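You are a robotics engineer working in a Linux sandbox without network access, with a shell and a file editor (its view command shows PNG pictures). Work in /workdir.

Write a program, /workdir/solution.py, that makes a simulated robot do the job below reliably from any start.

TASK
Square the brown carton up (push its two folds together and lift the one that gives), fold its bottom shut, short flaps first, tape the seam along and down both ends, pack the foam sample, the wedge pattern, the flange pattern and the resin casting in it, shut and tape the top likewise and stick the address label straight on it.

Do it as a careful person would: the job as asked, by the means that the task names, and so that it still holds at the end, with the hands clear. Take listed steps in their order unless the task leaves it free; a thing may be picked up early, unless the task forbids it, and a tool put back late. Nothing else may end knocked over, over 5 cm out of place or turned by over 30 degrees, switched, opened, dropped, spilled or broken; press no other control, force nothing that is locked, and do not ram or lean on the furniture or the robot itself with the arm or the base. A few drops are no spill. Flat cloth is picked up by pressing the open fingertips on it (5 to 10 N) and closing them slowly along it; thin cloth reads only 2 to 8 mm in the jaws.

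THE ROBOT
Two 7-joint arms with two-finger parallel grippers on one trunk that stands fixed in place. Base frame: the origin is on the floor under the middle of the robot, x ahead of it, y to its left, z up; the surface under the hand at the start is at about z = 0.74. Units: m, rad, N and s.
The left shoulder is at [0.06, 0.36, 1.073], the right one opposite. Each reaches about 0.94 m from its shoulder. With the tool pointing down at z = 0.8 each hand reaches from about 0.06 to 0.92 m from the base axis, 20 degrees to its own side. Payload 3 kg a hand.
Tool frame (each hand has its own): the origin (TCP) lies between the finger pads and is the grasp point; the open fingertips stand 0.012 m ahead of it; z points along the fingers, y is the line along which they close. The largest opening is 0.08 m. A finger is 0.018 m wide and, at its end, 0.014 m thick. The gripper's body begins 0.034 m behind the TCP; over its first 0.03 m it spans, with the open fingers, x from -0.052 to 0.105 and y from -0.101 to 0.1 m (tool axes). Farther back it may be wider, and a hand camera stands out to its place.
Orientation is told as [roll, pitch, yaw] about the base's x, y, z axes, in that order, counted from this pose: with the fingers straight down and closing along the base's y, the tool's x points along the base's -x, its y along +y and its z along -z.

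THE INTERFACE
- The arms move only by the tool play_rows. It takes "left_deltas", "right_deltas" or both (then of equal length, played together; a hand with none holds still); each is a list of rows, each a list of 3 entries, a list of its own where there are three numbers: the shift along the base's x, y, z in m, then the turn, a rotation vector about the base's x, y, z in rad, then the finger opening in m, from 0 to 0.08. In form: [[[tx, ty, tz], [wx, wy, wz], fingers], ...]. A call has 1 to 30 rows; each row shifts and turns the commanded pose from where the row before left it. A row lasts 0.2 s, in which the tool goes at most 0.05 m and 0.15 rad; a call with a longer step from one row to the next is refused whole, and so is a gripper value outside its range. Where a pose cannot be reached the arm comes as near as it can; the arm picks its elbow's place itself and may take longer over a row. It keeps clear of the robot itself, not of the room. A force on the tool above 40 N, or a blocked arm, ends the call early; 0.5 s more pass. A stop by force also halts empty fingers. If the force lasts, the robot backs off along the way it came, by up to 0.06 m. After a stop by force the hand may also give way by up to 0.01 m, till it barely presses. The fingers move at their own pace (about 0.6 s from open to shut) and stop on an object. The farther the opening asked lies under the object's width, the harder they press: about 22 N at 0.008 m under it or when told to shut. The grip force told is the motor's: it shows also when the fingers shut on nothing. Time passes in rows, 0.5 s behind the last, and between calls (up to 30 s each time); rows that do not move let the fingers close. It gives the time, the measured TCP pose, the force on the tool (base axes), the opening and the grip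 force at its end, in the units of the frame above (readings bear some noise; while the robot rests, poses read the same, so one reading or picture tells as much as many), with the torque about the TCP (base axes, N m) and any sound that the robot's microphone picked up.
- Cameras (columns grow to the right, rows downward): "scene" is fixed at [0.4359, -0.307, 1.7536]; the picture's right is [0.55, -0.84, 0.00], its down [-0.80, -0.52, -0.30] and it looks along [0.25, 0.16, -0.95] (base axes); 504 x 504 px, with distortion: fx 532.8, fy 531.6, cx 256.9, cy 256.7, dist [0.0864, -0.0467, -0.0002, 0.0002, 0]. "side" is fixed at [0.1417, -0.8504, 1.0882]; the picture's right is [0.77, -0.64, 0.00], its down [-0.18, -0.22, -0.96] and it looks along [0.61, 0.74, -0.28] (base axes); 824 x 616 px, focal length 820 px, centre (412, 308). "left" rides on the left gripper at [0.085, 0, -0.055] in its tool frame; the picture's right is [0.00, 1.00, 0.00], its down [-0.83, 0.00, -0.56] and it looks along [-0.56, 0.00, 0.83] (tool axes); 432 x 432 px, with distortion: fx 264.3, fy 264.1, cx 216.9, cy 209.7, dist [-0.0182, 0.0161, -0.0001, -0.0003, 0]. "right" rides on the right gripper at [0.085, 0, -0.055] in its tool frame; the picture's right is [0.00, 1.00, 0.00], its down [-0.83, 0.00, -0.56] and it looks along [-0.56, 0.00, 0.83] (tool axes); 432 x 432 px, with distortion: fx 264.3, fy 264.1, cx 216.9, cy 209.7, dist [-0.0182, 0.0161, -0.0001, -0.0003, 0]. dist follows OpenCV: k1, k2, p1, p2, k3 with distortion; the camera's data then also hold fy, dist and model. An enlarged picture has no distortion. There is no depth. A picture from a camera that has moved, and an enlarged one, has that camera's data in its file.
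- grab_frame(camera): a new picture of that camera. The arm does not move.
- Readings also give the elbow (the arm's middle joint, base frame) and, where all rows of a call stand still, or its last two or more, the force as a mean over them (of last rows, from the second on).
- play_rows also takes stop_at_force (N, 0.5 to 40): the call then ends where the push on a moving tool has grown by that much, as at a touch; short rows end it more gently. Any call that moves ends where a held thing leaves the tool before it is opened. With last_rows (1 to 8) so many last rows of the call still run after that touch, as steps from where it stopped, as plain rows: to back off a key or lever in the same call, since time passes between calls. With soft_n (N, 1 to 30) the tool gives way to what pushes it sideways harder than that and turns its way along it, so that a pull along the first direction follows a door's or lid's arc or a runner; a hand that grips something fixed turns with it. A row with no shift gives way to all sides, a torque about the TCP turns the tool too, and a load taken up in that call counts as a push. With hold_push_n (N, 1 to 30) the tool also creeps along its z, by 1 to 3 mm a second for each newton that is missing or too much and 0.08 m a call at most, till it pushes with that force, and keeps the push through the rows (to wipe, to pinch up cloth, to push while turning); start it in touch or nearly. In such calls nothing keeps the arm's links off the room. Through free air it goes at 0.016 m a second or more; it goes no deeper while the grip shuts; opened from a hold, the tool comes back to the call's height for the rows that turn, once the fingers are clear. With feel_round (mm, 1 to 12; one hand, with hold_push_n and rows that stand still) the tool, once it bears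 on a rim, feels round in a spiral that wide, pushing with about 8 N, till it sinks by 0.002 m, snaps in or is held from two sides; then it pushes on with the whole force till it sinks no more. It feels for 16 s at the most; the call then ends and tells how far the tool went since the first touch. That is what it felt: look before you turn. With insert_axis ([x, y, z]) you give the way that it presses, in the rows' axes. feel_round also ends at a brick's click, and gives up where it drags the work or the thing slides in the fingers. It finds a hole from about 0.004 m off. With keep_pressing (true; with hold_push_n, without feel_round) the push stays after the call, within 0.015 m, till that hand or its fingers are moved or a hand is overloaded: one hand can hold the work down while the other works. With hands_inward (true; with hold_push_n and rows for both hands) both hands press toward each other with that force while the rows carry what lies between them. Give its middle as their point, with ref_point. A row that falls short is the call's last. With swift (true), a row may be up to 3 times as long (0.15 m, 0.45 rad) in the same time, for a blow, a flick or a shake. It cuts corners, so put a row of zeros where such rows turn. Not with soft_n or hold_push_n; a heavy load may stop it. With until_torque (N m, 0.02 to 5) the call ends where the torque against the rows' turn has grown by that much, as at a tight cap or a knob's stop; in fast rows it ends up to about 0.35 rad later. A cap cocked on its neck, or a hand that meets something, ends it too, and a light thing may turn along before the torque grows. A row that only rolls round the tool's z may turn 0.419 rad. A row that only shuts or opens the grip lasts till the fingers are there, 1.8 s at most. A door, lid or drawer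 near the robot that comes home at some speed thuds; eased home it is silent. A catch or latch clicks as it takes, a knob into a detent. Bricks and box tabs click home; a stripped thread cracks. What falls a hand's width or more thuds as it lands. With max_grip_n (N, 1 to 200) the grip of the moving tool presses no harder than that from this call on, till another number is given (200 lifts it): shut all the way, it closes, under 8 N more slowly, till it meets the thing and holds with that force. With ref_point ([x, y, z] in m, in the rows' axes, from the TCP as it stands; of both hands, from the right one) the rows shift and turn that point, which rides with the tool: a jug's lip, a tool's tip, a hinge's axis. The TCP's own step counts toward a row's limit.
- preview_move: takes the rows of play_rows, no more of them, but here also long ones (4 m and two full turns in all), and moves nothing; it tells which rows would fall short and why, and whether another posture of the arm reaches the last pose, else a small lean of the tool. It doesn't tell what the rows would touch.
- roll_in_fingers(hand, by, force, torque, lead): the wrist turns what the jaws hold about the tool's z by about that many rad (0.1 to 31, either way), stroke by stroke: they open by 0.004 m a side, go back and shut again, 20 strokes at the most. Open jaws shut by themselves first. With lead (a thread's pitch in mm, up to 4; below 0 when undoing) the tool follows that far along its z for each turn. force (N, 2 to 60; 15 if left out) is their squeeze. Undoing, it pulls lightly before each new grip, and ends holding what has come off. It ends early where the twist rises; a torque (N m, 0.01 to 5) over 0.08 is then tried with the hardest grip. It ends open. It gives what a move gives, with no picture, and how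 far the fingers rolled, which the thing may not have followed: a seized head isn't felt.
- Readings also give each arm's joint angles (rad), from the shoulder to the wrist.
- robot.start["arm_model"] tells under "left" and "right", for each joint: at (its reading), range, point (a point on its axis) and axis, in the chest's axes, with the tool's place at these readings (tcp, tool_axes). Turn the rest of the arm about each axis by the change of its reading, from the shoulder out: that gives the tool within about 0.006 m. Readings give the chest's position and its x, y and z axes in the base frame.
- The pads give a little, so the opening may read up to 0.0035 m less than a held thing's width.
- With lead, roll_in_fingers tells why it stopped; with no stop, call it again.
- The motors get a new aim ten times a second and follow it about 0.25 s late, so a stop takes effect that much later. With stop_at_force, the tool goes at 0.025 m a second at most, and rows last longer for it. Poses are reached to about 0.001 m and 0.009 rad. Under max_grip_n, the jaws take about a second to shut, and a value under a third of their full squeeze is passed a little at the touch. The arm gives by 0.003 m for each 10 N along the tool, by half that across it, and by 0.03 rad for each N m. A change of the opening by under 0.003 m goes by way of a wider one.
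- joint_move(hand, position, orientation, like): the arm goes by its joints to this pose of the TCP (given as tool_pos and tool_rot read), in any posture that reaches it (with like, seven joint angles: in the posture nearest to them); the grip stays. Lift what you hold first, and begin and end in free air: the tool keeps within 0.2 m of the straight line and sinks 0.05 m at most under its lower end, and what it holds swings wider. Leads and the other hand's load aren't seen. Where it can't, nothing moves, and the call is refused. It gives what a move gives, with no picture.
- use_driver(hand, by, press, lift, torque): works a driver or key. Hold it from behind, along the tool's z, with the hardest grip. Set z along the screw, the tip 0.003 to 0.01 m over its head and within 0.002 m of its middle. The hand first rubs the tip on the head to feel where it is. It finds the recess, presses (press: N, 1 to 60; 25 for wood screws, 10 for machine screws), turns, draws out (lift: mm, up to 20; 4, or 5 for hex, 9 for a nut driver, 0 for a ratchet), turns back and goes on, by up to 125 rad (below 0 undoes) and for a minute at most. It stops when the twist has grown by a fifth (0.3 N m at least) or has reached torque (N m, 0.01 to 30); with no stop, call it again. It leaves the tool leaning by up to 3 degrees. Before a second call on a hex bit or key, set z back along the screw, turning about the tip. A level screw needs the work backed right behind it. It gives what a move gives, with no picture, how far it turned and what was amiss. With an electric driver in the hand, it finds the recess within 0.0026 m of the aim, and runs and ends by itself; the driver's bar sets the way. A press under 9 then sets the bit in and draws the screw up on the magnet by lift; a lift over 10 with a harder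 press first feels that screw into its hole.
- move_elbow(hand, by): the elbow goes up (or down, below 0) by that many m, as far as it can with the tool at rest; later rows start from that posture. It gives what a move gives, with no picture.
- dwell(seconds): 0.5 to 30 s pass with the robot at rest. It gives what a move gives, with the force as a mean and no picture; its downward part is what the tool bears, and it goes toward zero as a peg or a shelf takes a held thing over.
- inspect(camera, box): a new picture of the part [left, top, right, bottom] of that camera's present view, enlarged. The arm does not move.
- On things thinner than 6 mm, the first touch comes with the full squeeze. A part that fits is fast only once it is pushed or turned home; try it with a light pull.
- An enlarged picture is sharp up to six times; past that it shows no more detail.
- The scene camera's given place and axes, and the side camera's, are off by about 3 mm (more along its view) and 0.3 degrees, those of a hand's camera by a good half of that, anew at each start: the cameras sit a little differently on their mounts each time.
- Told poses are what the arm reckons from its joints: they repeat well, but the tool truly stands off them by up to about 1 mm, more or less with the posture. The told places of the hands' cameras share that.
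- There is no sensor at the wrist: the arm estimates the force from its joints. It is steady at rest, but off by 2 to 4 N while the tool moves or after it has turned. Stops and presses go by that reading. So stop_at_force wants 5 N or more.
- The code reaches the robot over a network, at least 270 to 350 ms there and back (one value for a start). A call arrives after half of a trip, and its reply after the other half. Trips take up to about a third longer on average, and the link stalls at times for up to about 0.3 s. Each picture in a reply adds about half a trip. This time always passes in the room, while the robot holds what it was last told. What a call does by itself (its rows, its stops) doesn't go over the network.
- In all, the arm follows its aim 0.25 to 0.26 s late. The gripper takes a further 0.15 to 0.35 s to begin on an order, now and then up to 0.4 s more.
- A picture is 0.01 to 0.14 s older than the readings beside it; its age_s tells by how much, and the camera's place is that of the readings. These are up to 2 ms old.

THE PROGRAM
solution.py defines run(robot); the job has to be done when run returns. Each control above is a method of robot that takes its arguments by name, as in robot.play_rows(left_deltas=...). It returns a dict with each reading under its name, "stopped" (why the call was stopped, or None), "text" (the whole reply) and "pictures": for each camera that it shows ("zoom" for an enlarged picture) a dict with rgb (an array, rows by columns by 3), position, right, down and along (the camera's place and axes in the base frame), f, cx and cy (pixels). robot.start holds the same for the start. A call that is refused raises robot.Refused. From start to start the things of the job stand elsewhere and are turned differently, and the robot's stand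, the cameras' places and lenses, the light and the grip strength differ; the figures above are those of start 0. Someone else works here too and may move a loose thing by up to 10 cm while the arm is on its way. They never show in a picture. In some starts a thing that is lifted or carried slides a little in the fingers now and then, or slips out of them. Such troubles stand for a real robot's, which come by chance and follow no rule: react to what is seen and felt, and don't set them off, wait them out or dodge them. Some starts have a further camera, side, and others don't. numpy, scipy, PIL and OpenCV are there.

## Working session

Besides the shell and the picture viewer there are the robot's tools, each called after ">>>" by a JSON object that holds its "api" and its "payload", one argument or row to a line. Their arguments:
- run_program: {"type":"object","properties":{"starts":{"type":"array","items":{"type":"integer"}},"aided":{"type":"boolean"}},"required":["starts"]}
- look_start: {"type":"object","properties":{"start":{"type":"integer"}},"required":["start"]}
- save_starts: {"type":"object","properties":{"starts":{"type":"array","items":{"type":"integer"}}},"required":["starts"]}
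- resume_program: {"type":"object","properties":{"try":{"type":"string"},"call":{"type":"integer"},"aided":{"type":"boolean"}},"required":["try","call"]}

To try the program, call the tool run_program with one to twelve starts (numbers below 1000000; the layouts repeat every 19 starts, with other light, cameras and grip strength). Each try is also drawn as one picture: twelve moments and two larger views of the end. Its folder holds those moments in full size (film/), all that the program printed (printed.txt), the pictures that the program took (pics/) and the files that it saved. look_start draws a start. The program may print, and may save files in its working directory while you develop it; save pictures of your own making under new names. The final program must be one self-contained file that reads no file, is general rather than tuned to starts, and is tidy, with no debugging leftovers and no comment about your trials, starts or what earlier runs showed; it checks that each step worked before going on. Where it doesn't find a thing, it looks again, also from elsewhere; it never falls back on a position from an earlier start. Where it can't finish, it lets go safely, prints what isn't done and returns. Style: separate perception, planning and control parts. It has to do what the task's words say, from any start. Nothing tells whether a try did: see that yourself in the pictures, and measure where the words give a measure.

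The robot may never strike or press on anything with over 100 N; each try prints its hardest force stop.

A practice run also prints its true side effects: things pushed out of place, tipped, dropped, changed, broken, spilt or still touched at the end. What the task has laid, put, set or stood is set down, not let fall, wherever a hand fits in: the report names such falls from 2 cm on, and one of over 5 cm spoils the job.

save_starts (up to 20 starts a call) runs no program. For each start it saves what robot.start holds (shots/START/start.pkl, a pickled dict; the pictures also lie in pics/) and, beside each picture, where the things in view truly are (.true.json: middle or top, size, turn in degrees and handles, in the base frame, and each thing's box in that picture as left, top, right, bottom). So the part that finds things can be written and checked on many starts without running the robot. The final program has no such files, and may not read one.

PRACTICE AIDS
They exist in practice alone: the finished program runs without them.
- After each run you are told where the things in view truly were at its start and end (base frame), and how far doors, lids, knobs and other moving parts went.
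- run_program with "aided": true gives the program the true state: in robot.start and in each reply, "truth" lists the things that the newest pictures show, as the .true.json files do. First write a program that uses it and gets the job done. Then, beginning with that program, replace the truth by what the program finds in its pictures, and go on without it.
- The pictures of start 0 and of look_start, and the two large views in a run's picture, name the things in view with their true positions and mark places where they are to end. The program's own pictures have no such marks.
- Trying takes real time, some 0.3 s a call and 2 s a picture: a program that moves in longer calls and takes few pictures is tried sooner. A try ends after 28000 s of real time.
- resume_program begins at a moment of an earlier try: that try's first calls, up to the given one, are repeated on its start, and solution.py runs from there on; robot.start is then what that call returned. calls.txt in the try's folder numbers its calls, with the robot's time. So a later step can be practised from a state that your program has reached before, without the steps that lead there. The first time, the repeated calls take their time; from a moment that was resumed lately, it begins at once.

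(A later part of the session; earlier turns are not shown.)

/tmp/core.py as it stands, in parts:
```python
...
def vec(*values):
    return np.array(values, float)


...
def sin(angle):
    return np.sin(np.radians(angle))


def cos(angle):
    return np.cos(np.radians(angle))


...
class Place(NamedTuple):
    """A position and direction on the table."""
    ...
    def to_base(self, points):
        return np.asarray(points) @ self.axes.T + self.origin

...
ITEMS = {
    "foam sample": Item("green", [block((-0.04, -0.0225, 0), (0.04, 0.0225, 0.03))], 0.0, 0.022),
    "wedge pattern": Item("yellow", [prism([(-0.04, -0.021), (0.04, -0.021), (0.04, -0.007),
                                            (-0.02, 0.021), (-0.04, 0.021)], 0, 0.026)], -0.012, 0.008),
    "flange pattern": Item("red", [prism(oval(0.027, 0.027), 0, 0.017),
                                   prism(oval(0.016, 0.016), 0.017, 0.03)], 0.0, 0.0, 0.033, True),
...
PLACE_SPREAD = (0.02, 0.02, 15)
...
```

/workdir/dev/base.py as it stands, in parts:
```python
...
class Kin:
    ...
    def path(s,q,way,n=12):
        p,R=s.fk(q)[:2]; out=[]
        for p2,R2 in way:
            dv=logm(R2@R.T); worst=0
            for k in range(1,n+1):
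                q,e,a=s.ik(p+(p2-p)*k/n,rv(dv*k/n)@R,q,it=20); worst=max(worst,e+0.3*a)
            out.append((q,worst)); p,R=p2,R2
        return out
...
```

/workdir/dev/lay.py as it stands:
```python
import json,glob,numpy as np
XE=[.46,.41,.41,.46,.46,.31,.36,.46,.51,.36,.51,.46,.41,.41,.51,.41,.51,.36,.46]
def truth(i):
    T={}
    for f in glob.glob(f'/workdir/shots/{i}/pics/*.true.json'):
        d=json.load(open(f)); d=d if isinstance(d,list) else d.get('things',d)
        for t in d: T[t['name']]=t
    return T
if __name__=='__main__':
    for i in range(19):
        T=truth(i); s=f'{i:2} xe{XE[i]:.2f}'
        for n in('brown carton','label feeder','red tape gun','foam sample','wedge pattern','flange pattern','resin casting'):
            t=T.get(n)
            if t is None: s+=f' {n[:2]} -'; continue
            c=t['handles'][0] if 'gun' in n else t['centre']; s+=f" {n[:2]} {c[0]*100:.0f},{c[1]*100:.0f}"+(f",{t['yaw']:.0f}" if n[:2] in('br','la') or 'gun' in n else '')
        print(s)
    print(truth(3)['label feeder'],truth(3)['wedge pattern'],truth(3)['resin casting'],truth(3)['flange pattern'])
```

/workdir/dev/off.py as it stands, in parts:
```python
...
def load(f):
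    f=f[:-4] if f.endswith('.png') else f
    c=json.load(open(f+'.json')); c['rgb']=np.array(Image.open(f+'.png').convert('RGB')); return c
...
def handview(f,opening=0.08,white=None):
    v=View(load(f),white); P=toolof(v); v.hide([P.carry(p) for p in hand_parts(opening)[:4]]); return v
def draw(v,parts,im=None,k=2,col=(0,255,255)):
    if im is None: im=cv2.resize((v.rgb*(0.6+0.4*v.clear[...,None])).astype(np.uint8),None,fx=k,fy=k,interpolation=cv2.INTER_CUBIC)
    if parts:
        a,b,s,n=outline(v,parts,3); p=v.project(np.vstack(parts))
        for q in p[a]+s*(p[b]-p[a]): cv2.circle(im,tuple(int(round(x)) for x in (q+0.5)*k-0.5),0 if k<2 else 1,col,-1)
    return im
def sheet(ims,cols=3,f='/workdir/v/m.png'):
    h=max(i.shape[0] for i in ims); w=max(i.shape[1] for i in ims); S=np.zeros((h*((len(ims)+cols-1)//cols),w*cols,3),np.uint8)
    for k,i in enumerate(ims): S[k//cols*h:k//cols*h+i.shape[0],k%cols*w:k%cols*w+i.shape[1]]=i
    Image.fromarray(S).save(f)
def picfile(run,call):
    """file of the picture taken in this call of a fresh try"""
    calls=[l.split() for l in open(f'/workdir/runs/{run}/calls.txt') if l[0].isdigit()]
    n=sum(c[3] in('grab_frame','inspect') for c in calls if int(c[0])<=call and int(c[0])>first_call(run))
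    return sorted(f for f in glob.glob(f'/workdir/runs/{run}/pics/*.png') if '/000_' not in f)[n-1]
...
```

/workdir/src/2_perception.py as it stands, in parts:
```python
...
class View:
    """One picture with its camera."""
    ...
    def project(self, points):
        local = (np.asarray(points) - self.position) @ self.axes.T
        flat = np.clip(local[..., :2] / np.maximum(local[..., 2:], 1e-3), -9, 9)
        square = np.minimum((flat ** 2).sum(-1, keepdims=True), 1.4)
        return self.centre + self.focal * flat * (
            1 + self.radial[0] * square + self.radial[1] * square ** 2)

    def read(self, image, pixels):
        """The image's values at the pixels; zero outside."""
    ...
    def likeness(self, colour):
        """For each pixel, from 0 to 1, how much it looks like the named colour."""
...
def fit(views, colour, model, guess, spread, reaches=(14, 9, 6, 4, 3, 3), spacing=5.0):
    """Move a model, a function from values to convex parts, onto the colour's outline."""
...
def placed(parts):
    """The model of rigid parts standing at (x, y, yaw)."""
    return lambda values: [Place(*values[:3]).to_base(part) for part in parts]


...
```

>>> {"api": "run_program", "payload": {
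  "starts": [1,3,5,12,15],
  "aided": true
}}

```text
start 1: the program ran to its end; ended at 371 s after 158 calls; force stops 0; side effects: tape gun on the floor; picture: runs/044_start1/film.png
truly, at the start (base frame, m): foam sample middle [0.447, 0.152, 0.755], turned 104.0 degrees; brown carton inside top [0.683, -0.1, 0.823], turned -148.0 degrees; wedge pattern middle [0.499, 0.033, 0.753], turned 44.0 degrees; flange pattern middle [0.531, 0.288, 0.755], turned 111.0 degrees; resin casting middle [0.627, 0.11, 0.757], turned -86.0 degrees; address label middle [0.755, 0.14, 0.815], turned -90.0 degrees; label feeder middle [0.781, 0.14, 0.777], turned -90.0 degrees; brown carton back top flap middle [0.617, -0.296, 0.751], turned to 0.0 degrees (shut 90.0, open 0.0); brown carton back wall middle [0.57, -0.22, 0.751], turned to 178.0 degrees (shut 90.0, open 0.0); brown carton right top flap middle [0.59, -0.308, 0.745], turned to -0.0 degrees (shut 90.0, open 0.0); brown carton right wall middle [0.544, -0.237, 0.745], turned to 2.0 degrees (shut 90.0, open 0.0); brown carton back bottom flap middle [0.523, -0.145, 0.751], turned to 0.0 degrees (shut 90.0, open 0.0); brown carton right bottom flap middle [0.499, -0.164, 0.745], turned to -0.0 degrees (shut 90.0, open 0.0); brown carton front top flap middle [0.753, -0.211, 0.742], turned to 0.0 degrees (shut 90.0, open 0.0); brown carton left top flap middle [0.776, -0.191, 0.748], turned to 0.0 degrees (shut 90.0, open 0.0); brown carton left wall middle [0.731, -0.119, 0.748], turned to 2.0 degrees (shut 90.0, open 0.0)
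truly, at the end (base frame, m): brown carton middle [0.547, 0.012, 0.869], turned -102.0 degrees; foam sample middle [0.447, 0.152, 0.755], turned 104.0 degrees; brown carton inside top [0.627, -0.005, 0.911], turned -102.0 degrees; flange pattern middle [0.531, 0.288, 0.755], turned 111.0 degrees; address label middle [0.755, 0.14, 0.815], turned -90.0 degrees; brown carton front bottom flap middle [0.587, 0.003, 0.917], turned to 90.3 degrees (shut 90.0, open 0.0); brown carton left bottom flap middle [0.641, 0.062, 0.913], turned to 90.0 degrees (shut 90.0, open 0.0); brown carton back bottom flap middle [0.667, -0.018, 0.917], turned to 90.3 degrees (shut 90.0, open 0.0); brown carton right bottom flap middle [0.613, -0.077, 0.913], turned to 90.0 degrees (shut 90.0, open 0.0); brown carton left wall middle [0.65, 0.102, 0.869], turned to 88.4 degrees (shut 90.0, open 0.0)
truly, parts that move: brown carton back top flap turns from 90 (shut) to 0 (open) degrees: 0 at the start, 0 to 1.6 on the way, 1.6 at the end; brown carton back wall turns from 90 (shut) to 0 (open) degrees: 178 at the start, 91 to 178 on the way, 91.6 at the end; brown carton right top flap turns from 90 (shut) to 0 (open) degrees: -0 at the start, -0.1 to 1.2 on the way, 1.2 at the end; brown carton right wall turns from 90 (shut) to 0 (open) degrees: 2 at the start, 2 to 89 on the way, 88.4 at the end; brown carton back bottom flap turns from 90 (shut) to 0 (open) degrees: 0 at the start, -0.4 to 90.3 on the way, 90.3 at the end; brown carton right bottom flap turns from 90 (shut) to 0 (open) degrees: -0 at the start, -0 to 114.3 on the way, 90 at the end; brown carton front top flap turns from 90 (shut) to 0 (open) degrees: 0 at the start, 0 to 1.4 on the way, 1.4 at the end; brown carton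 left top flap turns from 90 (shut) to 0 (open) degrees: 0 at the start, 0 to 0 on the way, 0 at the end
Could not tape the bottom: a pose is out of reach
Could not let go as planned: a pose is out of reach
Could not tape the bottom: the right hand can't get into place
Could not let go as planned: a pose is out of reach
Could not tape the bottom: can't get hold of the tape gun
Could not let go as planned: the tape gun is not in the hand
Not done: tape the bottom; turn the carton upright; open the top wide; pack the foam sample; pack the wedge pattern; pack the flange pattern; pack the resin casting; fold the top shut; tape the top; stick the label on; press the label down and check it

start 3: the program ran to its end; ended at 786 s after 280 calls; force stops 0; side effects: none; picture: runs/044_start3/film.png
truly, at the start (base frame, m): brown carton middle [0.65, -0.22, 0.742], turned -90.0 degrees; foam sample middle [0.761, -0.072, 0.755], turned -11.0 degrees; brown carton inside top [0.608, -0.22, 0.823], turned -90.0 degrees; wedge pattern middle [0.612, 0.115, 0.753], turned -134.0 degrees; flange pattern middle [0.59, -0.012, 0.755], turned 66.0 degrees; resin casting middle [0.489, 0.086, 0.757], turned 122.0 degrees; address label middle [0.805, 0.04, 0.815], turned -90.0 degrees; brown carton back bottom flap middle [0.561, -0.38, 0.751], turned to 0.0 degrees (shut 90.0, open 0.0); brown carton right bottom flap middle [0.565, -0.41, 0.745], turned to -0.0 degrees (shut 90.0, open 0.0); brown carton back wall middle [0.65, -0.38, 0.751], turned to 178.0 degrees (shut 90.0, open 0.0); brown carton right wall middle [0.65, -0.41, 0.745], turned to 2.0 degrees (shut 90.0, open 0.0); brown carton front bottom flap middle [0.561, -0.22, 0.742],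 turned to 0.0 degrees (shut 90.0, open 0.0); brown carton left bottom flap middle [0.565, -0.19, 0.748], turned to 0.0 degrees (shut 90.0, open 0.0); brown carton back top flap middle [0.739, -0.38, 0.751], turned to 0.0 degrees (shut 90.0, open 0.0); brown carton right top flap middle [0.735, -0.41, 0.745], turned to -0.0 degrees (shut 90.0, open 0.0); brown carton left wall middle [0.65, -0.19, 0.748], turned to 2.0 degrees (shut 90.0, open 0.0)
truly, at the end (base frame, m): brown carton middle [0.666, -0.18, 0.79], turned -108.0 degrees; address label middle [0.542, -0.118, 0.84], turned 170.0 degrees; brown carton right top flap middle [0.566, -0.225, 0.834], turned to 89.9 degrees (shut 90.0, open 0.0); brown carton left top flap middle [0.61, -0.089, 0.834], turned to 89.9 degrees (shut 90.0, open 0.0); brown carton back top flap middle [0.548, -0.146, 0.838], turned to 90.2 degrees (shut 90.0, open 0.0); brown carton right wall middle [0.554, -0.264, 0.79], turned to 89.0 degrees (shut 90.0, open 0.0); brown carton front top flap middle [0.627, -0.168, 0.838], turned to 90.2 degrees (shut 90.0, open 0.0); brown carton left wall middle [0.621, -0.05, 0.79], turned to 89.0 degrees (shut 90.0, open 0.0); brown carton back wall middle [0.509, -0.134, 0.79], turned to 91.0 degrees (shut 90.0, open 0.0); brown carton back bottom flap middle [0.548, -0.146, 0.742], turned to 90.0 degrees (shut 90.0, open 0.0); brown carton front bottom flap middle [0.628, -0.168, 0.742], turned to 90.0 degrees (shut 90.0, open 0.0)
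truly, parts that move: brown carton back bottom flap turns from 90 (shut) to 0 (open) degrees: 0 at the start, -0.5 to 90.3 on the way, 90 at the end; brown carton right bottom flap turns from 90 (shut) to 0 (open) degrees: -0 at the start, -0 to 118.3 on the way, 89.7 at the end; brown carton back wall turns from 90 (shut) to 0 (open) degrees: 178 at the start, 90.5 to 178 on the way, 91 at the end; brown carton right wall turns from 90 (shut) to 0 (open) degrees: 2 at the start, 2 to 89.5 on the way, 89 at the end; brown carton front bottom flap turns from 90 (shut) to 0 (open) degrees: 0 at the start, 0 to 90.2 on the way, 90 at the end; brown carton left bottom flap turns from 90 (shut) to 0 (open) degrees: 0 at the start, 0 to 113.4 on the way, 89.7 at the end; brown carton back top flap turns from 90 (shut) to 0 (open) degrees: 0 at the start, -50.5 to 90.3 on the way, 90.2 at the end; brown carton right top flap turns from 90 (shut) to 0 (open) degrees: -0 at the start, -0 to 110.7 on the way, 89.9 at the end
Could not stick the label on: a pose is out of reach
The label is 7 degrees off straight.
All done.

start 5: the program ran to its end; ended at 333 s after 135 calls; force stops 1, the hardest at 40 N; side effects: tape gun is still touched; picture: runs/044_start5/film.png
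truly, at the start (base frame, m): brown carton middle [0.485, -0.348, 0.742], turned -88.0 degrees; foam sample middle [0.446, -0.087, 0.755], turned 122.0 degrees; brown carton inside top [0.443, -0.35, 0.823], turned -88.0 degrees; wedge pattern middle [0.425, 0.083, 0.753], turned 77.0 degrees; flange pattern middle [0.553, 0.13, 0.755], turned -100.0 degrees; resin casting middle [0.587, -0.048, 0.757], turned 71.0 degrees; address label middle [0.675, 0.038, 0.815], turned -87.0 degrees; brown carton left wall middle [0.484, -0.318, 0.748], turned to 2.0 degrees (shut 90.0, open 0.0); brown carton left top flap middle [0.569, -0.315, 0.748], turned to 0.0 degrees (shut 90.0, open 0.0); brown carton front top flap middle [0.574, -0.345, 0.742], turned to 0.0 degrees (shut 90.0, open 0.0); brown carton back wall middle [0.491, -0.508, 0.751], turned to 178.0 degrees (shut 90.0, open 0.0); brown carton left bottom flap middle [0.399, -0.321, 0.748], turned to 0.0 degrees (shut 90.0, open 0.0); brown carton front bottom flap middle [0.397, -0.352, 0.742], turned to 0.0 degrees (shut 90.0, open 0.0); brown carton back top flap middle [0.58, -0.505, 0.751], turned to 0.0 degrees (shut 90.0, open 0.0); brown carton back bottom flap middle [0.403, -0.511, 0.751], turned to 0.0 degrees (shut 90.0, open 0.0); brown carton right wall middle [0.493, -0.538, 0.745], turned to 2.0 degrees (shut 90.0, open 0.0)
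truly, at the end (base frame, m): brown carton middle [0.437, -0.13, 0.869], turned -108.0 degrees; foam sample middle [0.361, 0.18, 0.755], turned 45.0 degrees; brown carton inside top [0.515, -0.155, 0.911], turned -108.0 degrees; wedge pattern middle [0.425, 0.083, 0.753], turned 77.0 degrees; flange pattern middle [0.538, 0.16, 0.755], turned -98.0 degrees; resin casting middle [0.641, 0.179, 0.757], turned 90.0 degrees; address label middle [0.675, 0.038, 0.815], turned -87.0 degrees; red tape gun middle [0.65, -0.528, 1.046], turned 118.0 degrees; leaflet middle [0.851, -0.398, 0.873], turned -102.0 degrees; brown carton front bottom flap middle [0.467, -0.14, 0.943], turned to 51.1 degrees (shut 90.0, open 0.0); brown carton left bottom flap middle [0.536, -0.088, 0.915], turned to 88.1 degrees (shut 90.0, open 0.0); brown carton back bottom flap middle [0.562, -0.173, 0.943], turned to 50.3 degrees (shut 90.0, open 0.0); brown carton right wall middle [0.481, -0.263, 0.869], turned to 88.8 degrees (shut 90.0, open 0.0); brown carton right bottom flap middle [0.494, -0.225, 0.915], turned to 88.0 degrees (shut 90.0, open 0.0); brown carton left wall middle [0.549, -0.05, 0.869], turned to 88.8 degrees (shut 90.0, open 0.0); brown carton back wall middle [0.592, -0.183, 0.869], turned to 91.2 degrees (shut 90.0, open 0.0)
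truly, parts that move: brown carton left wall turns from 90 (shut) to 0 (open) degrees: 2 at the start, 2 to 89.3 on the way, 88.8 at the end; brown carton left top flap turns from 90 (shut) to 0 (open) degrees: 0 at the start, 0 to 0 on the way, 0 at the end; brown carton front top flap turns from 90 (shut) to 0 (open) degrees: 0 at the start, 0 to 1.6 on the way, 1.6 at the end; brown carton back wall turns from 90 (shut) to 0 (open) degrees: 178 at the start, 90.7 to 178 on the way, 91.2 at the end; brown carton left bottom flap turns from 90 (shut) to 0 (open) degrees: 0 at the start, 0 to 115.2 on the way, 88.1 at the end; brown carton front bottom flap turns from 90 (shut) to 0 (open) degrees: 0 at the start, -0.5 to 90.1 on the way, 51.1 at the end; brown carton back top flap turns from 90 (shut) to 0 (open) degrees: 0 at the start, 0 to 1.5 on the way, 1 at the end; brown carton back bottom flap turns from 90 (shut) to 0 (open) degrees: 0 at the start, -0.5 to 90.1 on the way, 50.3 at the end
Could not tape the bottom: a pose is out of reach
Could not tape the bottom: stopped in row 21 (right hand): the held thing left the tool; the commanded pose is now the measured one
Could not tape the bottom: stopped in row 8 (right hand): the force on the tool passed its limit at 40 N (the readings are from after the stop); the commanded pose is now the measured one
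Not done: tape the bottom; turn the carton upright; open the top wide; pack the foam sample; pack the wedge pattern; pack the flange pattern; pack the resin casting; fold the top shut; tape the top; stick the label on; press the label down and check it

start 12: the program ran to its end; ended at 445 s after 190 calls; force stops 0; side effects: none; picture: runs/044_start12/film.png
truly, at the start (base frame, m): brown carton middle [0.565, -0.318, 0.742], turned 26.0 degrees; foam sample middle [0.658, -0.001, 0.755], turned 74.0 degrees; brown carton inside top [0.583, -0.356, 0.823], turned 26.0 degrees; wedge pattern middle [0.485, 0.174, 0.753], turned 133.0 degrees; flange pattern middle [0.587, 0.132, 0.755], turned 5.0 degrees; resin casting middle [0.459, 0.036, 0.757], turned -157.0 degrees; address label middle [0.777, 0.043, 0.815], turned -62.0 degrees; brown carton left wall middle [0.538, -0.331, 0.748], turned to 2.0 degrees (shut 90.0, open 0.0); brown carton left top flap middle [0.5, -0.255, 0.748], turned to 0.0 degrees (shut 90.0, open 0.0); brown carton left bottom flap middle [0.575, -0.407, 0.748], turned to 0.0 degrees (shut 90.0, open 0.0); brown carton front top flap middle [0.525, -0.238, 0.742], turned to 0.0 degrees (shut 90.0, open 0.0); label feeder middle [0.8, 0.055, 0.777], turned -62.0 degrees; brown carton front bottom flap middle [0.604, -0.397, 0.742], turned to 0.0 degrees (shut 90.0, open 0.0); brown carton back top flap middle [0.669, -0.167, 0.751], turned to 0.0 degrees (shut 90.0, open 0.0); brown carton right top flap middle [0.698, -0.158, 0.745], turned to -0.0 degrees (shut 90.0, open 0.0); brown carton back wall middle [0.708, -0.247, 0.751], turned to 178.0 degrees (shut 90.0, open 0.0)
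truly, at the end (base frame, m): brown carton middle [0.433, -0.12, 0.869], turned -106.0 degrees; foam sample middle [0.74, 0.22, 0.755], turned 90.0 degrees; brown carton inside top [0.512, -0.142, 0.911], turned -106.0 degrees; wedge pattern middle [0.485, 0.174, 0.753], turned 133.0 degrees; flange pattern middle [0.619, 0.178, 0.755], turned 47.0 degrees; address label middle [0.777, 0.043, 0.815], turned -62.0 degrees; red tape gun middle [0.759, -0.658, 0.769], turned -13.0 degrees; brown carton left bottom flap middle [0.53, -0.075, 0.914], turned to 88.3 degrees (shut 90.0, open 0.0); brown carton front bottom flap middle [0.464, -0.128, 0.942], turned to 52.5 degrees (shut 90.0, open 0.0); brown carton left wall middle [0.542, -0.036, 0.869], turned to 88.6 degrees (shut 90.0, open 0.0); brown carton back bottom flap middle [0.559, -0.159, 0.942], turned to 52.5 degrees (shut 90.0, open 0.0); brown carton right bottom flap middle [0.493, -0.212, 0.914], turned to 88.3 degrees (shut 90.0, open 0.0); brown carton left top flap middle [0.542, -0.036, 0.784], turned to 0.3 degrees (shut 90.0, open 0.0); brown carton back wall middle [0.59, -0.168, 0.869], turned to 91.4 degrees (shut 90.0, open 0.0)
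truly, parts that move: brown carton left wall turns from 90 (shut) to 0 (open) degrees: 2 at the start, 2 to 89.2 on the way, 88.6 at the end; brown carton left top flap turns from 90 (shut) to 0 (open) degrees: 0 at the start, 0 to 0.4 on the way, 0.3 at the end; brown carton left bottom flap turns from 90 (shut) to 0 (open) degrees: 0 at the start, 0 to 115.5 on the way, 88.3 at the end; brown carton front top flap turns from 90 (shut) to 0 (open) degrees: 0 at the start, 0 to 1.7 on the way, 1.5 at the end; brown carton front bottom flap turns from 90 (shut) to 0 (open) degrees: 0 at the start, -1.5 to 90.3 on the way, 52.5 at the end; brown carton back top flap turns from 90 (shut) to 0 (open) degrees: 0 at the start, 0 to 1.6 on the way, 0.5 at the end; brown carton right top flap turns from 90 (shut) to 0 (open) degrees: -0 at the start, -0.1 to -0 on the way, -0 at the end; brown carton back wall turns from 90 (shut) to 0 (open) degrees: 178 at the start, 90.8 to 178 on the way, 91.4 at the end
Could not tape the bottom: a pose is out of reach
Could not let go as planned: stopped in row 1 (right hand): the held thing left the tool; the commanded pose is now the measured one
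Could not tape the bottom: a pose is out of reach
Could not tape the bottom: a pose is out of reach
Not done: tape the bottom; turn the carton upright; open the top wide; pack the foam sample; pack the wedge pattern; pack the flange pattern; pack the resin casting; fold the top shut; tape the top; stick the label on; press the label down and check it

start 15: the program ran to its end; ended at 131 s after 75 calls; force stops 0; side effects: none; picture: runs/044_start15/film.png
truly, at the start (base frame, m): brown carton middle [0.587, -0.271, 0.742], turned -74.0 degrees; foam sample middle [0.633, 0.08, 0.755], turned -27.0 degrees; brown carton inside top [0.547, -0.282, 0.823], turned -74.0 degrees; wedge pattern middle [0.472, 0.044, 0.753], turned -122.0 degrees; flange pattern middle [0.758, -0.098, 0.755], turned 125.0 degrees; resin casting middle [0.563, -0.008, 0.757], turned -8.0 degrees; address label middle [0.771, 0.097, 0.815], turned -99.0 degrees; label feeder middle [0.797, 0.093, 0.777], turned -99.0 degrees; brown carton back bottom flap middle [0.546, -0.449, 0.751], turned to 0.0 degrees (shut 90.0, open 0.0); brown carton front bottom flap middle [0.502, -0.296, 0.742], turned to 0.0 degrees (shut 90.0, open 0.0); brown carton left bottom flap middle [0.497, -0.265, 0.748], turned to 0.0 degrees (shut 90.0, open 0.0); brown carton right bottom flap middle [0.558, -0.477, 0.745], turned to -0.0 degrees (shut 90.0, open 0.0); brown carton back wall middle [0.632, -0.424, 0.751], turned to 178.0 degrees (shut 90.0, open 0.0); brown carton left wall middle [0.579, -0.242, 0.748], turned to 2.0 degrees (shut 90.0, open 0.0); brown carton right wall middle [0.64, -0.453, 0.745], turned to 2.0 degrees (shut 90.0, open 0.0); brown carton left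 top flap middle [0.66, -0.218, 0.748], turned to 0.0 degrees (shut 90.0, open 0.0)
truly, at the end (base frame, m): brown carton middle [0.587, -0.271, 0.742], turned -74.0 degrees; foam sample middle [0.633, 0.08, 0.755], turned -27.0 degrees; brown carton inside top [0.547, -0.282, 0.823], turned -74.0 degrees; wedge pattern middle [0.472, 0.044, 0.753], turned -122.0 degrees; flange pattern middle [0.758, -0.098, 0.755], turned 125.0 degrees; resin casting middle [0.563, -0.008, 0.757], turned -8.0 degrees; address label middle [0.771, 0.097, 0.815], turned -99.0 degrees
truly, parts that move: brown carton back bottom flap turns from 90 (shut) to 0 (open) degrees: 0 at the start, 0 to 0 on the way, 0 at the end; brown carton front bottom flap turns from 90 (shut) to 0 (open) degrees: 0 at the start, 0 to 0 on the way, 0 at the end; brown carton left bottom flap turns from 90 (shut) to 0 (open) degrees: 0 at the start, 0 to 0 on the way, 0 at the end; brown carton right bottom flap turns from 90 (shut) to 0 (open) degrees: -0 at the start, -0 to -0 on the way, -0 at the end; brown carton back wall turns from 90 (shut) to 0 (open) degrees: 178 at the start, 178 to 178 on the way, 178 at the end; brown carton left wall turns from 90 (shut) to 0 (open) degrees: 2 at the start, 2 to 2 on the way, 2 at the end; brown carton right wall turns from 90 (shut) to 0 (open) degrees: 2 at the start, 2 to 2 on the way, 2 at the end; brown carton left top flap turns from 90 (shut) to 0 (open) degrees: 0 at the start, 0 to 0 on the way, 0 at the end
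Could not make room for the carton: can't get hold of the foam sample
Could not make room for the carton: can't get hold of the foam sample
Could not make room for the carton: can't get hold of the foam sample
Not done: make room for the carton; square the carton up; stand the carton bottom up; fold the bottom shut; tape the bottom; turn the carton upright; open the top wide; pack the foam sample; pack the wedge pattern; pack the flange pattern; pack the resin casting; fold the top shut; tape the top; stick the label on; press the label down and check it
```

```bash
cd /workdir; for s in 1 5 12; do echo s$s $(grep PLAN_LAYOUT runs/044_start$s/log.txt | cut -c1-80); grep -B7 -m1 TROUBLE runs/044_start$s/log.txt | sed -e 's/tape\/lay_tape//' -e 's/ l[0-9][^r]*\(r[0-9]\)/ \1/' -e 's/(1 is at the shoulder)//' | grep -E " r[0-9]" | cut -c1-150; done; head -8 runs/044_start12/short.txt | cut -c1-300; grep -B8 -m1 TROUBLE runs/044_start15/log.txt | cut -c1-130
```

```text
s1 [6 6] PLAN_LAYOUT 510,-210,-99.0 560,-195,-97.0 550,-170,-109.8 cpu1.1
[81 208]    18  r454,-403,1045 F-5,0,-8 w22 q-0.8,-1.0,1.2,3.0,-2.7,0.6,1.1  rip
[82 215]    30  r532,-206,1108 F-6,3,4 w22 q-1.0,-1.5,1.3,2.4,-2.3,-0.1,0.2  rip, rip
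[83 217]    6  r532,-206,1108 F-5,2,5 w22 q-1.0,-1.5,1.3,2.4,-2.3,-0.1,0.2
[84 226]    29  r650,94,988 F-4,2,-6 w22 q0.5,0.8,0.5,1.6,-2.0,1.6,-2.2  rip, rip, rip
s5 [6 6] PLAN_LAYOUT 530,-270,-92.0 485,-285,-97.0 520,-155,-107.0 cpu1.1
[83 228]    30  r452,-410,1078 F-6,-1,-6 w22 q-0.9,-1.0,0.9,2.9,-1.9,0.2,-0.2
[84 230]    4  r436,-398,1084 F-6,-2,-4 w22 q-0.5,-1.0,0.7,3.0,-2.8,0.5,0.5
[88 237]    18  r435,-400,1078 F-8,-1,-4 w22 q-0.6,-1.0,0.8,3.0,-2.8,0.5,0.6 SHORT right row 1: the arm would meet the robot's body; short by 0.019 m 
[89 238]    18  r435,-400,1078 F-8,-1,-4 w22 q-0.6,-1.0,0.8,3.0,-2.8,0.5,0.6 SHORT right row 1: the arm would meet the robot's body; short by 0.022 m 
s12 [6 6] PLAN_LAYOUT 575,-240,-92.0 545,-210,-97.0 520,-140,-107.0 cpu1.1
[96 250]    30  r456,-395,1078 F-3,-1,-3 w22 q-0.6,-0.9,0.8,2.9,-1.8,0.4,-0.4
[97 252]    4  r441,-382,1084 F-2,-1,-3 w22 q-0.4,-0.9,0.6,3.0,-2.7,0.6,0.3
[101 259]    18  r440,-385,1064 F-2,-1,-2 w22 q-0.6,-1.0,0.9,3.0,-2.7,0.6,0.7 SHORT right row 1: the arm would meet the robot's body; short by 0.005 m
[102 260]    17  r440,-385,1064 F-2,-1,-2 w22 q-0.6,-1.0,0.9,3.0,-2.7,0.6,0.7 SHORT right row 1: the arm would meet the robot's body; short by 0.029 m
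time: 259.4
left_tool_pos: [0.5406, -0.0463, 0.933]
left_tool_rot: [0.0, -0.878, -1.857]
left_ft_force: [-0.1, -3.2, 11.0]
left_moment: [0.19, 0.01, -0.25]
left_gripper_width: 0.0594
left_grip_force: 0.1
left_joint angles: [2.536, -1.03, -1.89, 2.091, -0.157, 0.492, -1.37]
[17 34]   make_room/park/pick 7  l633,77,834 F-1,2,2 w69 q0.4,0.6,0.1,1.9,-0.1,0.7,0.1
[18 34] FIND_ITEM foam None - None cpu0.0
[19 36]   make_room/park/pick 2  l632,78,879 F0,2,-0 w69 q0.4,0.5,0.1,1.9,-0.1,0.8,0.0
[20 38]   make_room/park/pick/seek_item/travel 7  l587,86,1066 F1,1,-1 w80 q0.4,0.3,0.1,1.6,0.1,1.5,0.3
[21 38] FIND_ITEM foam 633,78,-26.2 d-0.2,-2.4,0.8 0.99 cpu0.2
[21 38] FIND_ITEM foam 633,78,-26.2 d-0.2,-2.4,0.8 0.99 cpu0.2
[21 38] FIND_ITEM foam None - None cpu0.2
[21 38] FIND_ITEM foam None - None cpu0.2
[21 38] TROUBLE can't get hold of the foam sample
```

```bash
cd /workdir && grep -A14 "^\[84 " runs/044_start1/log.txt | sed -e 's/tape\/lay_tape//' -e 's/(1 is at the shoulder)//' | cut -c1-220 | head -9; python3 - <<'E'
import sys,pickle; sys.path.insert(0,'dev')
from lay import *
L=pickle.load(open('dev/layouts.pkl','rb'))
for i in range(19):
    t=truth(i).get('leaflet'); print(i,'%.3f'%L[i]['table'][2],t and {k:t[k] for k in('centre','size','yaw','tilt')} if i<1 else t and (t['centre'],t['yaw']),end='; ')
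E
cat > /tmp/t5.py <<'E'
exec(open('/workdir/dev/off.py').read())
v=handview(picfile('044_start15',18),0.069); it=ITEMS['foam sample']; p=Place(.633,.08,-27)
f=fit([v],'green',placed(it.parts),p,PLACE_SPREAD,spacing=2.5); print(f)
sheet([draw(v,placed(it.parts)(f.values),k=1),(np.dstack([v.likeness('green')]*3)*255).astype(np.uint8)],2)
E
python3 /tmp/t5.py
```

```text
[84 226]    29  r650,94,988 F-4,2,-6 w22 q0.5,0.8,0.5,1.6,-2.0,1.6,-2.2  rip, rip, rip
[85 231]    20  l602,-168,1056 F-1,1,1 w0 q0.3,1.0,1.1,0.9,-0.9,1.6,-2.4 SHORT left row 11: the arm would meet the other arm; short by 0.012 m and 0.0 rad)
[86 232]    9  l602,-167,1056 F-0,1,1 w0 q0.3,1.0,1.1,0.9,-0.9,1.6,-2.4 SHORT left row 1: the arm would meet the other arm; short by 0.038 m and 0.0 rad)
[86 232] TROUBLE a pose is out of reach
[89 235]   let_go/back_off 4  l602,-168,1086 F0,2,-0 w0 q0.3,1.0,1.1,0.8,-0.9,1.6,-2.5
[90 237]   let_go/back_off 4  r626,104,1002 F-3,2,-8 w22 q0.5,0.8,0.6,1.7,-2.0,1.6,-2.2
[91 240]   let_go/back_off 12  l573,-140,1145 F-2,1,-0 w0 q0.1,0.9,1.2,1.0,-0.8,1.7,-2.4
[92 243]   let_go/back_off 12  r627,103,1070 F-5,4,-7 w22 q0.5,0.6,0.6,1.7,-2.0,1.6,-2.3
[93 249]   let_go/travel 26  l463,98,1166 F2,2,1 w80 q-0.7,-0.2,1.1,1.9,0.2,1.6,0.0 SHORT left row 24: the arm would meet the other arm; short by 0.005 m and 0.07 rad)
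0 0.960 None; 1 0.875 None; 2 0.875 None; 3 0.940 None; 4 0.935 None; 5 0.710 None; 6 0.795 None; 7 0.940 None; 8 0.980 None; 9 0.830 None; 10 0.955 None; 11 0.940 None; 12 0.865 None; 13 0.915 None; 14 0.990 None; 15 0.820 None; 16 0.900 None; 17 0.760 None; 18 0.940 None; Fit(values=array([  0.634,   0.077, -27.336]), score=np.float64(0.4682080924855491), count=173)
```

View /workdir/v/m.png

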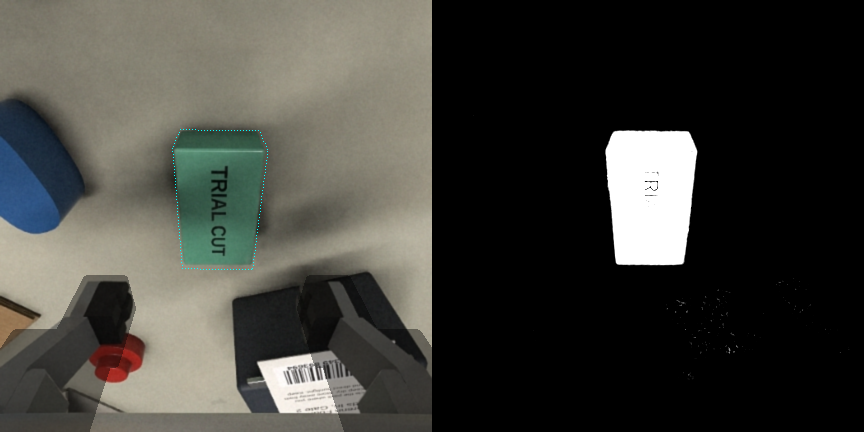

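```bash
cd /workdir && grep -A22 "TROUBLE stopped in row 21" runs/044_start5/log.txt | sed -e 's/tape\///' -e 's/(1 is at the shoulder)//' -e 's/ q[-0-9.,]*//g' | cut -c1-130 | tail -15; grep -B1 "TROUBLE stopped in row 21" runs/044_start5/log.txt | head -1 | cut -c1-120; grep -A40 "STEP 14" runs/044_start3/log.txt | sed -e 's/stick_label\///' -e 's/(1 is at the shoulder)//' -e 's/ cpu.*//' | grep -E "LABEL|SHORT|TROUB" | cut -c1-210; grep -E "PACKED|END|STUCK" runs/044_start3/log.txt | tail -4| cut -c1-170
```

```text
[121 306]   let_go/back_off 12  r541,-474,1134 F-3,1,0 w0
[122 309]   taped/see_shut_carton/see_carton/travel 9  l451,24,1179 F2,2,-1 w80 r355,-265,1179 F-1,1,2 w80
[124 309] SEE taped/see_shut_carton 515,-157,-108.2 stage 1 [] score 0.85 d1.3,-0.0,-0.2 h129 a89 [88. 88. 51. 50.] cpu0.1
[124 309] TAPE_COVER [0. 0. 0.] cpu0.0
[125 314]   take_gun/travel 15  r563,-730,968 F-1,-1,-1 w80
[126 314] SUBST find_gun
[126 314] FIND_GUN None - true 708,-602,118.0 cpu0.1
[127 319]   take_gun 15  r691,-568,849 F-2,3,0 w80
[129 322]   take_gun 12  r682,-551,783 F-1,2,1 w50 STOP stopped in row 8 (right hand): the force on the tool passed its limit at 4
[129 322] TROUBLE stopped in row 8 (right hand): the force on the tool passed its limit at 40 N (the readings are from after the s
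[132 324]   let_go/back_off 4  l451,24,1210 F5,3,-2 w80
[133 326]   let_go/back_off 4  r682,-552,813 F-0,1,-4 w22
[134 330]   let_go/back_off 12  l451,23,1269 F2,5,-2 w80
[135 333]   let_go/back_off 12  r682,-552,1070 F-2,2,-6 w22
[135 333] END fo -273,-250,15 y153 t0 | we -201,-159,13 y-175 t0 | fl -309,-75,15 y10 t0 | re -359,17,17 y-162 t0
[115 296]   tape/lay_tape 30  r541,-473,1046 F-3,0,3 w0 q-0.6,-0.2,0.4,2.4,-0.4,0.8,-1.4 STOP stopped in row 21 (right h
[250 695] PLAN_LABELLING 575,-150,-100.0
[258 717] FIND_LABEL 804,39,-0.1 d-1.5,-0.8,-0.1
[261 728]   stick_label 13  l627,11,979 F-1,2,-1 w0 q1.2,0.5,-0.7,2.3,0.0,-0.6,-1.2 r450,-260,1101 F-1,-0,-1 w80 q-0.4,-0.6,0.5,2.5,0.4,1.1,-0.9 SHORT left row 4: joint 6 at its end ; short by 0.012 m and 0.122
[261 728] TROUBLE a pose is out of reach
[270 746] LABEL_SEEN middle 534,-134,904 yaw -101.3 true 536,-134,901 259.0
[272 748] LABEL_SEEN middle 538,-125,891 yaw -100.2 true 540,-125,887 260.0
[280 784] FIND_STUCK_LABEL [-0.022 -0.055  7.056]
[188 519] PACKED_SPAN 2,54 fo -83,-11,22 y89 t0 | we 79,-31,20 y-91 t0 | fl 26,-21,22 y169 t7 | re -315,-162,17 y152 t0 cpu0.0
[201 548] PACKED_SPAN -38,-6 fo -83,-11,22 y89 t0 | we 79,-32,20 y-91 t0 | fl 28,-20,22 y169 t7 | re -26,-19,23 y89 t10 cpu0.0
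[280 784] FIND_STUCK_LABEL [-0.022 -0.055  7.056] cpu0.1
[280 784] END fo -80,-12,22 y90 t0 | we 83,-31,20 y-90 t0 | fl 29,-19,22 y169 t7 | re -21,-18,23 y89 t9
```

```bash
cd /workdir && grep -A40 "STEP 14" runs/044_start3/log.txt | grep -E " SEE " | sed -e 's/.*see_carton//' | cut -c1-80; grep -E -B3 -A12 "TROUBLE a pose" runs/044_start12/log.txt | grep -E "STOP|FIND_GUN|HANDLE|return_gun" | sed -e 's/ q[-0-9.,]*//g' | cut -c1-120 | head -6; python3 - <<'E'
exec(open('/workdir/dev/off.py').read())
r='044_start5'; fs=[picfile(r,126),picfile(r,128),picfile(r,117)]
sheet([cv2.resize(load(f)['rgb'],(400,400)) for f in fs],3)
E
```

```text
[250 695] SEE stick_label/see_shut_carton 579,-130,-106.3 stage 0 [] score 0.88 
[255 709] SEE stick_label/see_shut_carton 575,-149,-100.1 stage 0 [] score 0.89 
[280 784] SEE check_label/see_shut_carton 590,-156,-107.2 stage 0 [] score 0.88 
[112 282]   let_go/return_gun 21  r580,-500,1030 F-6,2,-5 w22
[113 286]   let_go/return_gun 14  r721,-666,869 F-0,-2,-3 w22
[114 286] HANDLE_SEEN -1.3 7,2 true slip 1.0 handle at 59,-1,0 cpu0.0
[115 289]   let_go/return_gun 6  r723,-665,798 F-4,1,18 w0
[116 290]   let_go/return_gun/feel 1  r723,-665,798 F-2,0,4 w0 STOP stopped in row 1 (right hand): the held thing left t
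[147 359]   let_go/return_gun 21  r579,-499,1029 F-7,4,-6 w22
```

View /workdir/v/m.png

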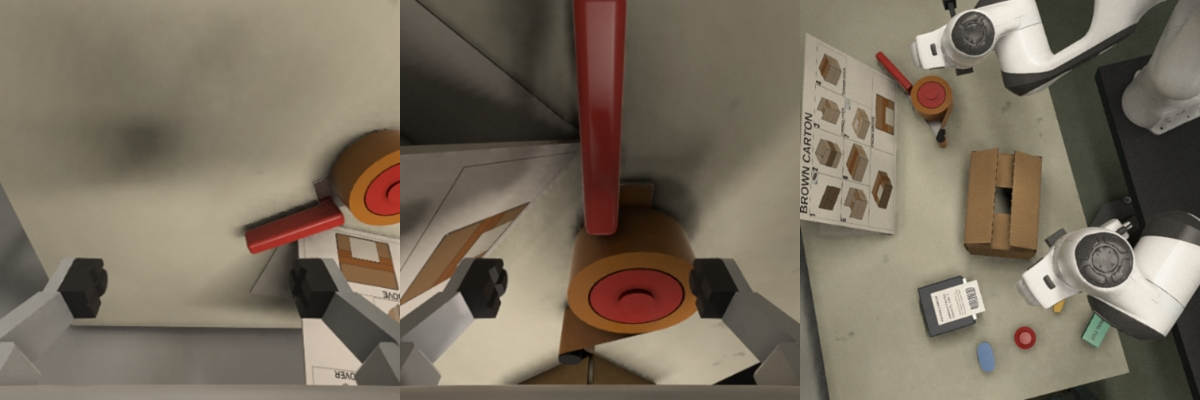

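```bash
cd /workdir; cat > /tmp/t6.py <<'E'
exec(open('/workdir/dev/off.py').read())
r='044_start5'; vs=[handview(picfile(r,3)),handview(picfile(r,6)),View(load(picfile(r,117)))]
C=vec(.851,-.398,.873); B=Place(.851,-.398,-12)
def plane(lean,us,hs):
    up=X*sin(lean)+Z*cos(lean); U,Hh=np.meshgrid(us,hs); return B.to_base(U[...,None]*-Y+Hh[...,None]*up+Z*0.133)
us=np.arange(-.26,.26,.001); hs=np.arange(.2,-.2,-.001)
best=max((np.corrcoef([v.read(v.likeness('card'),v.project(plane(l,us[::4],hs[::4]))).ravel() for v in vs[::2]])[0,1],l) for l in range(0,60,2)); print(best)
ims=[v.read(v.rgb,v.project(plane(best[1],us,hs))).astype(np.uint8) for v in vs[::2]]; sheet(ims,2)
m=(vs[2].read(vs[2].likeness('card'),vs[2].project(plane(best[1],us,hs)))>.5).astype(np.uint8)
n,l,st,c=cv2.connectedComponentsWithStats(m)
for s,k in zip(st[1:],c[1:]):
    if s[4]>300: print(round(us[int(k[0])],3),round(hs[int(k[1])],3),s[2:])
E
python3 /tmp/t6.py
```

```text
(np.float64(0.7074413720831398), 36)
0.166 0.057 [  60   36 1206]
-0.151 0.038 [  53   51 1747]
-0.046 0.036 [  58   29 1005]
-0.046 -0.029 [  83   54 2295]
-0.133 -0.042 [ 26  33 556]
0.072 -0.048 [ 28  31 474]
-0.105 -0.118 [  93   64 3627]
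0.098 -0.121 [  96   62 4235]
```

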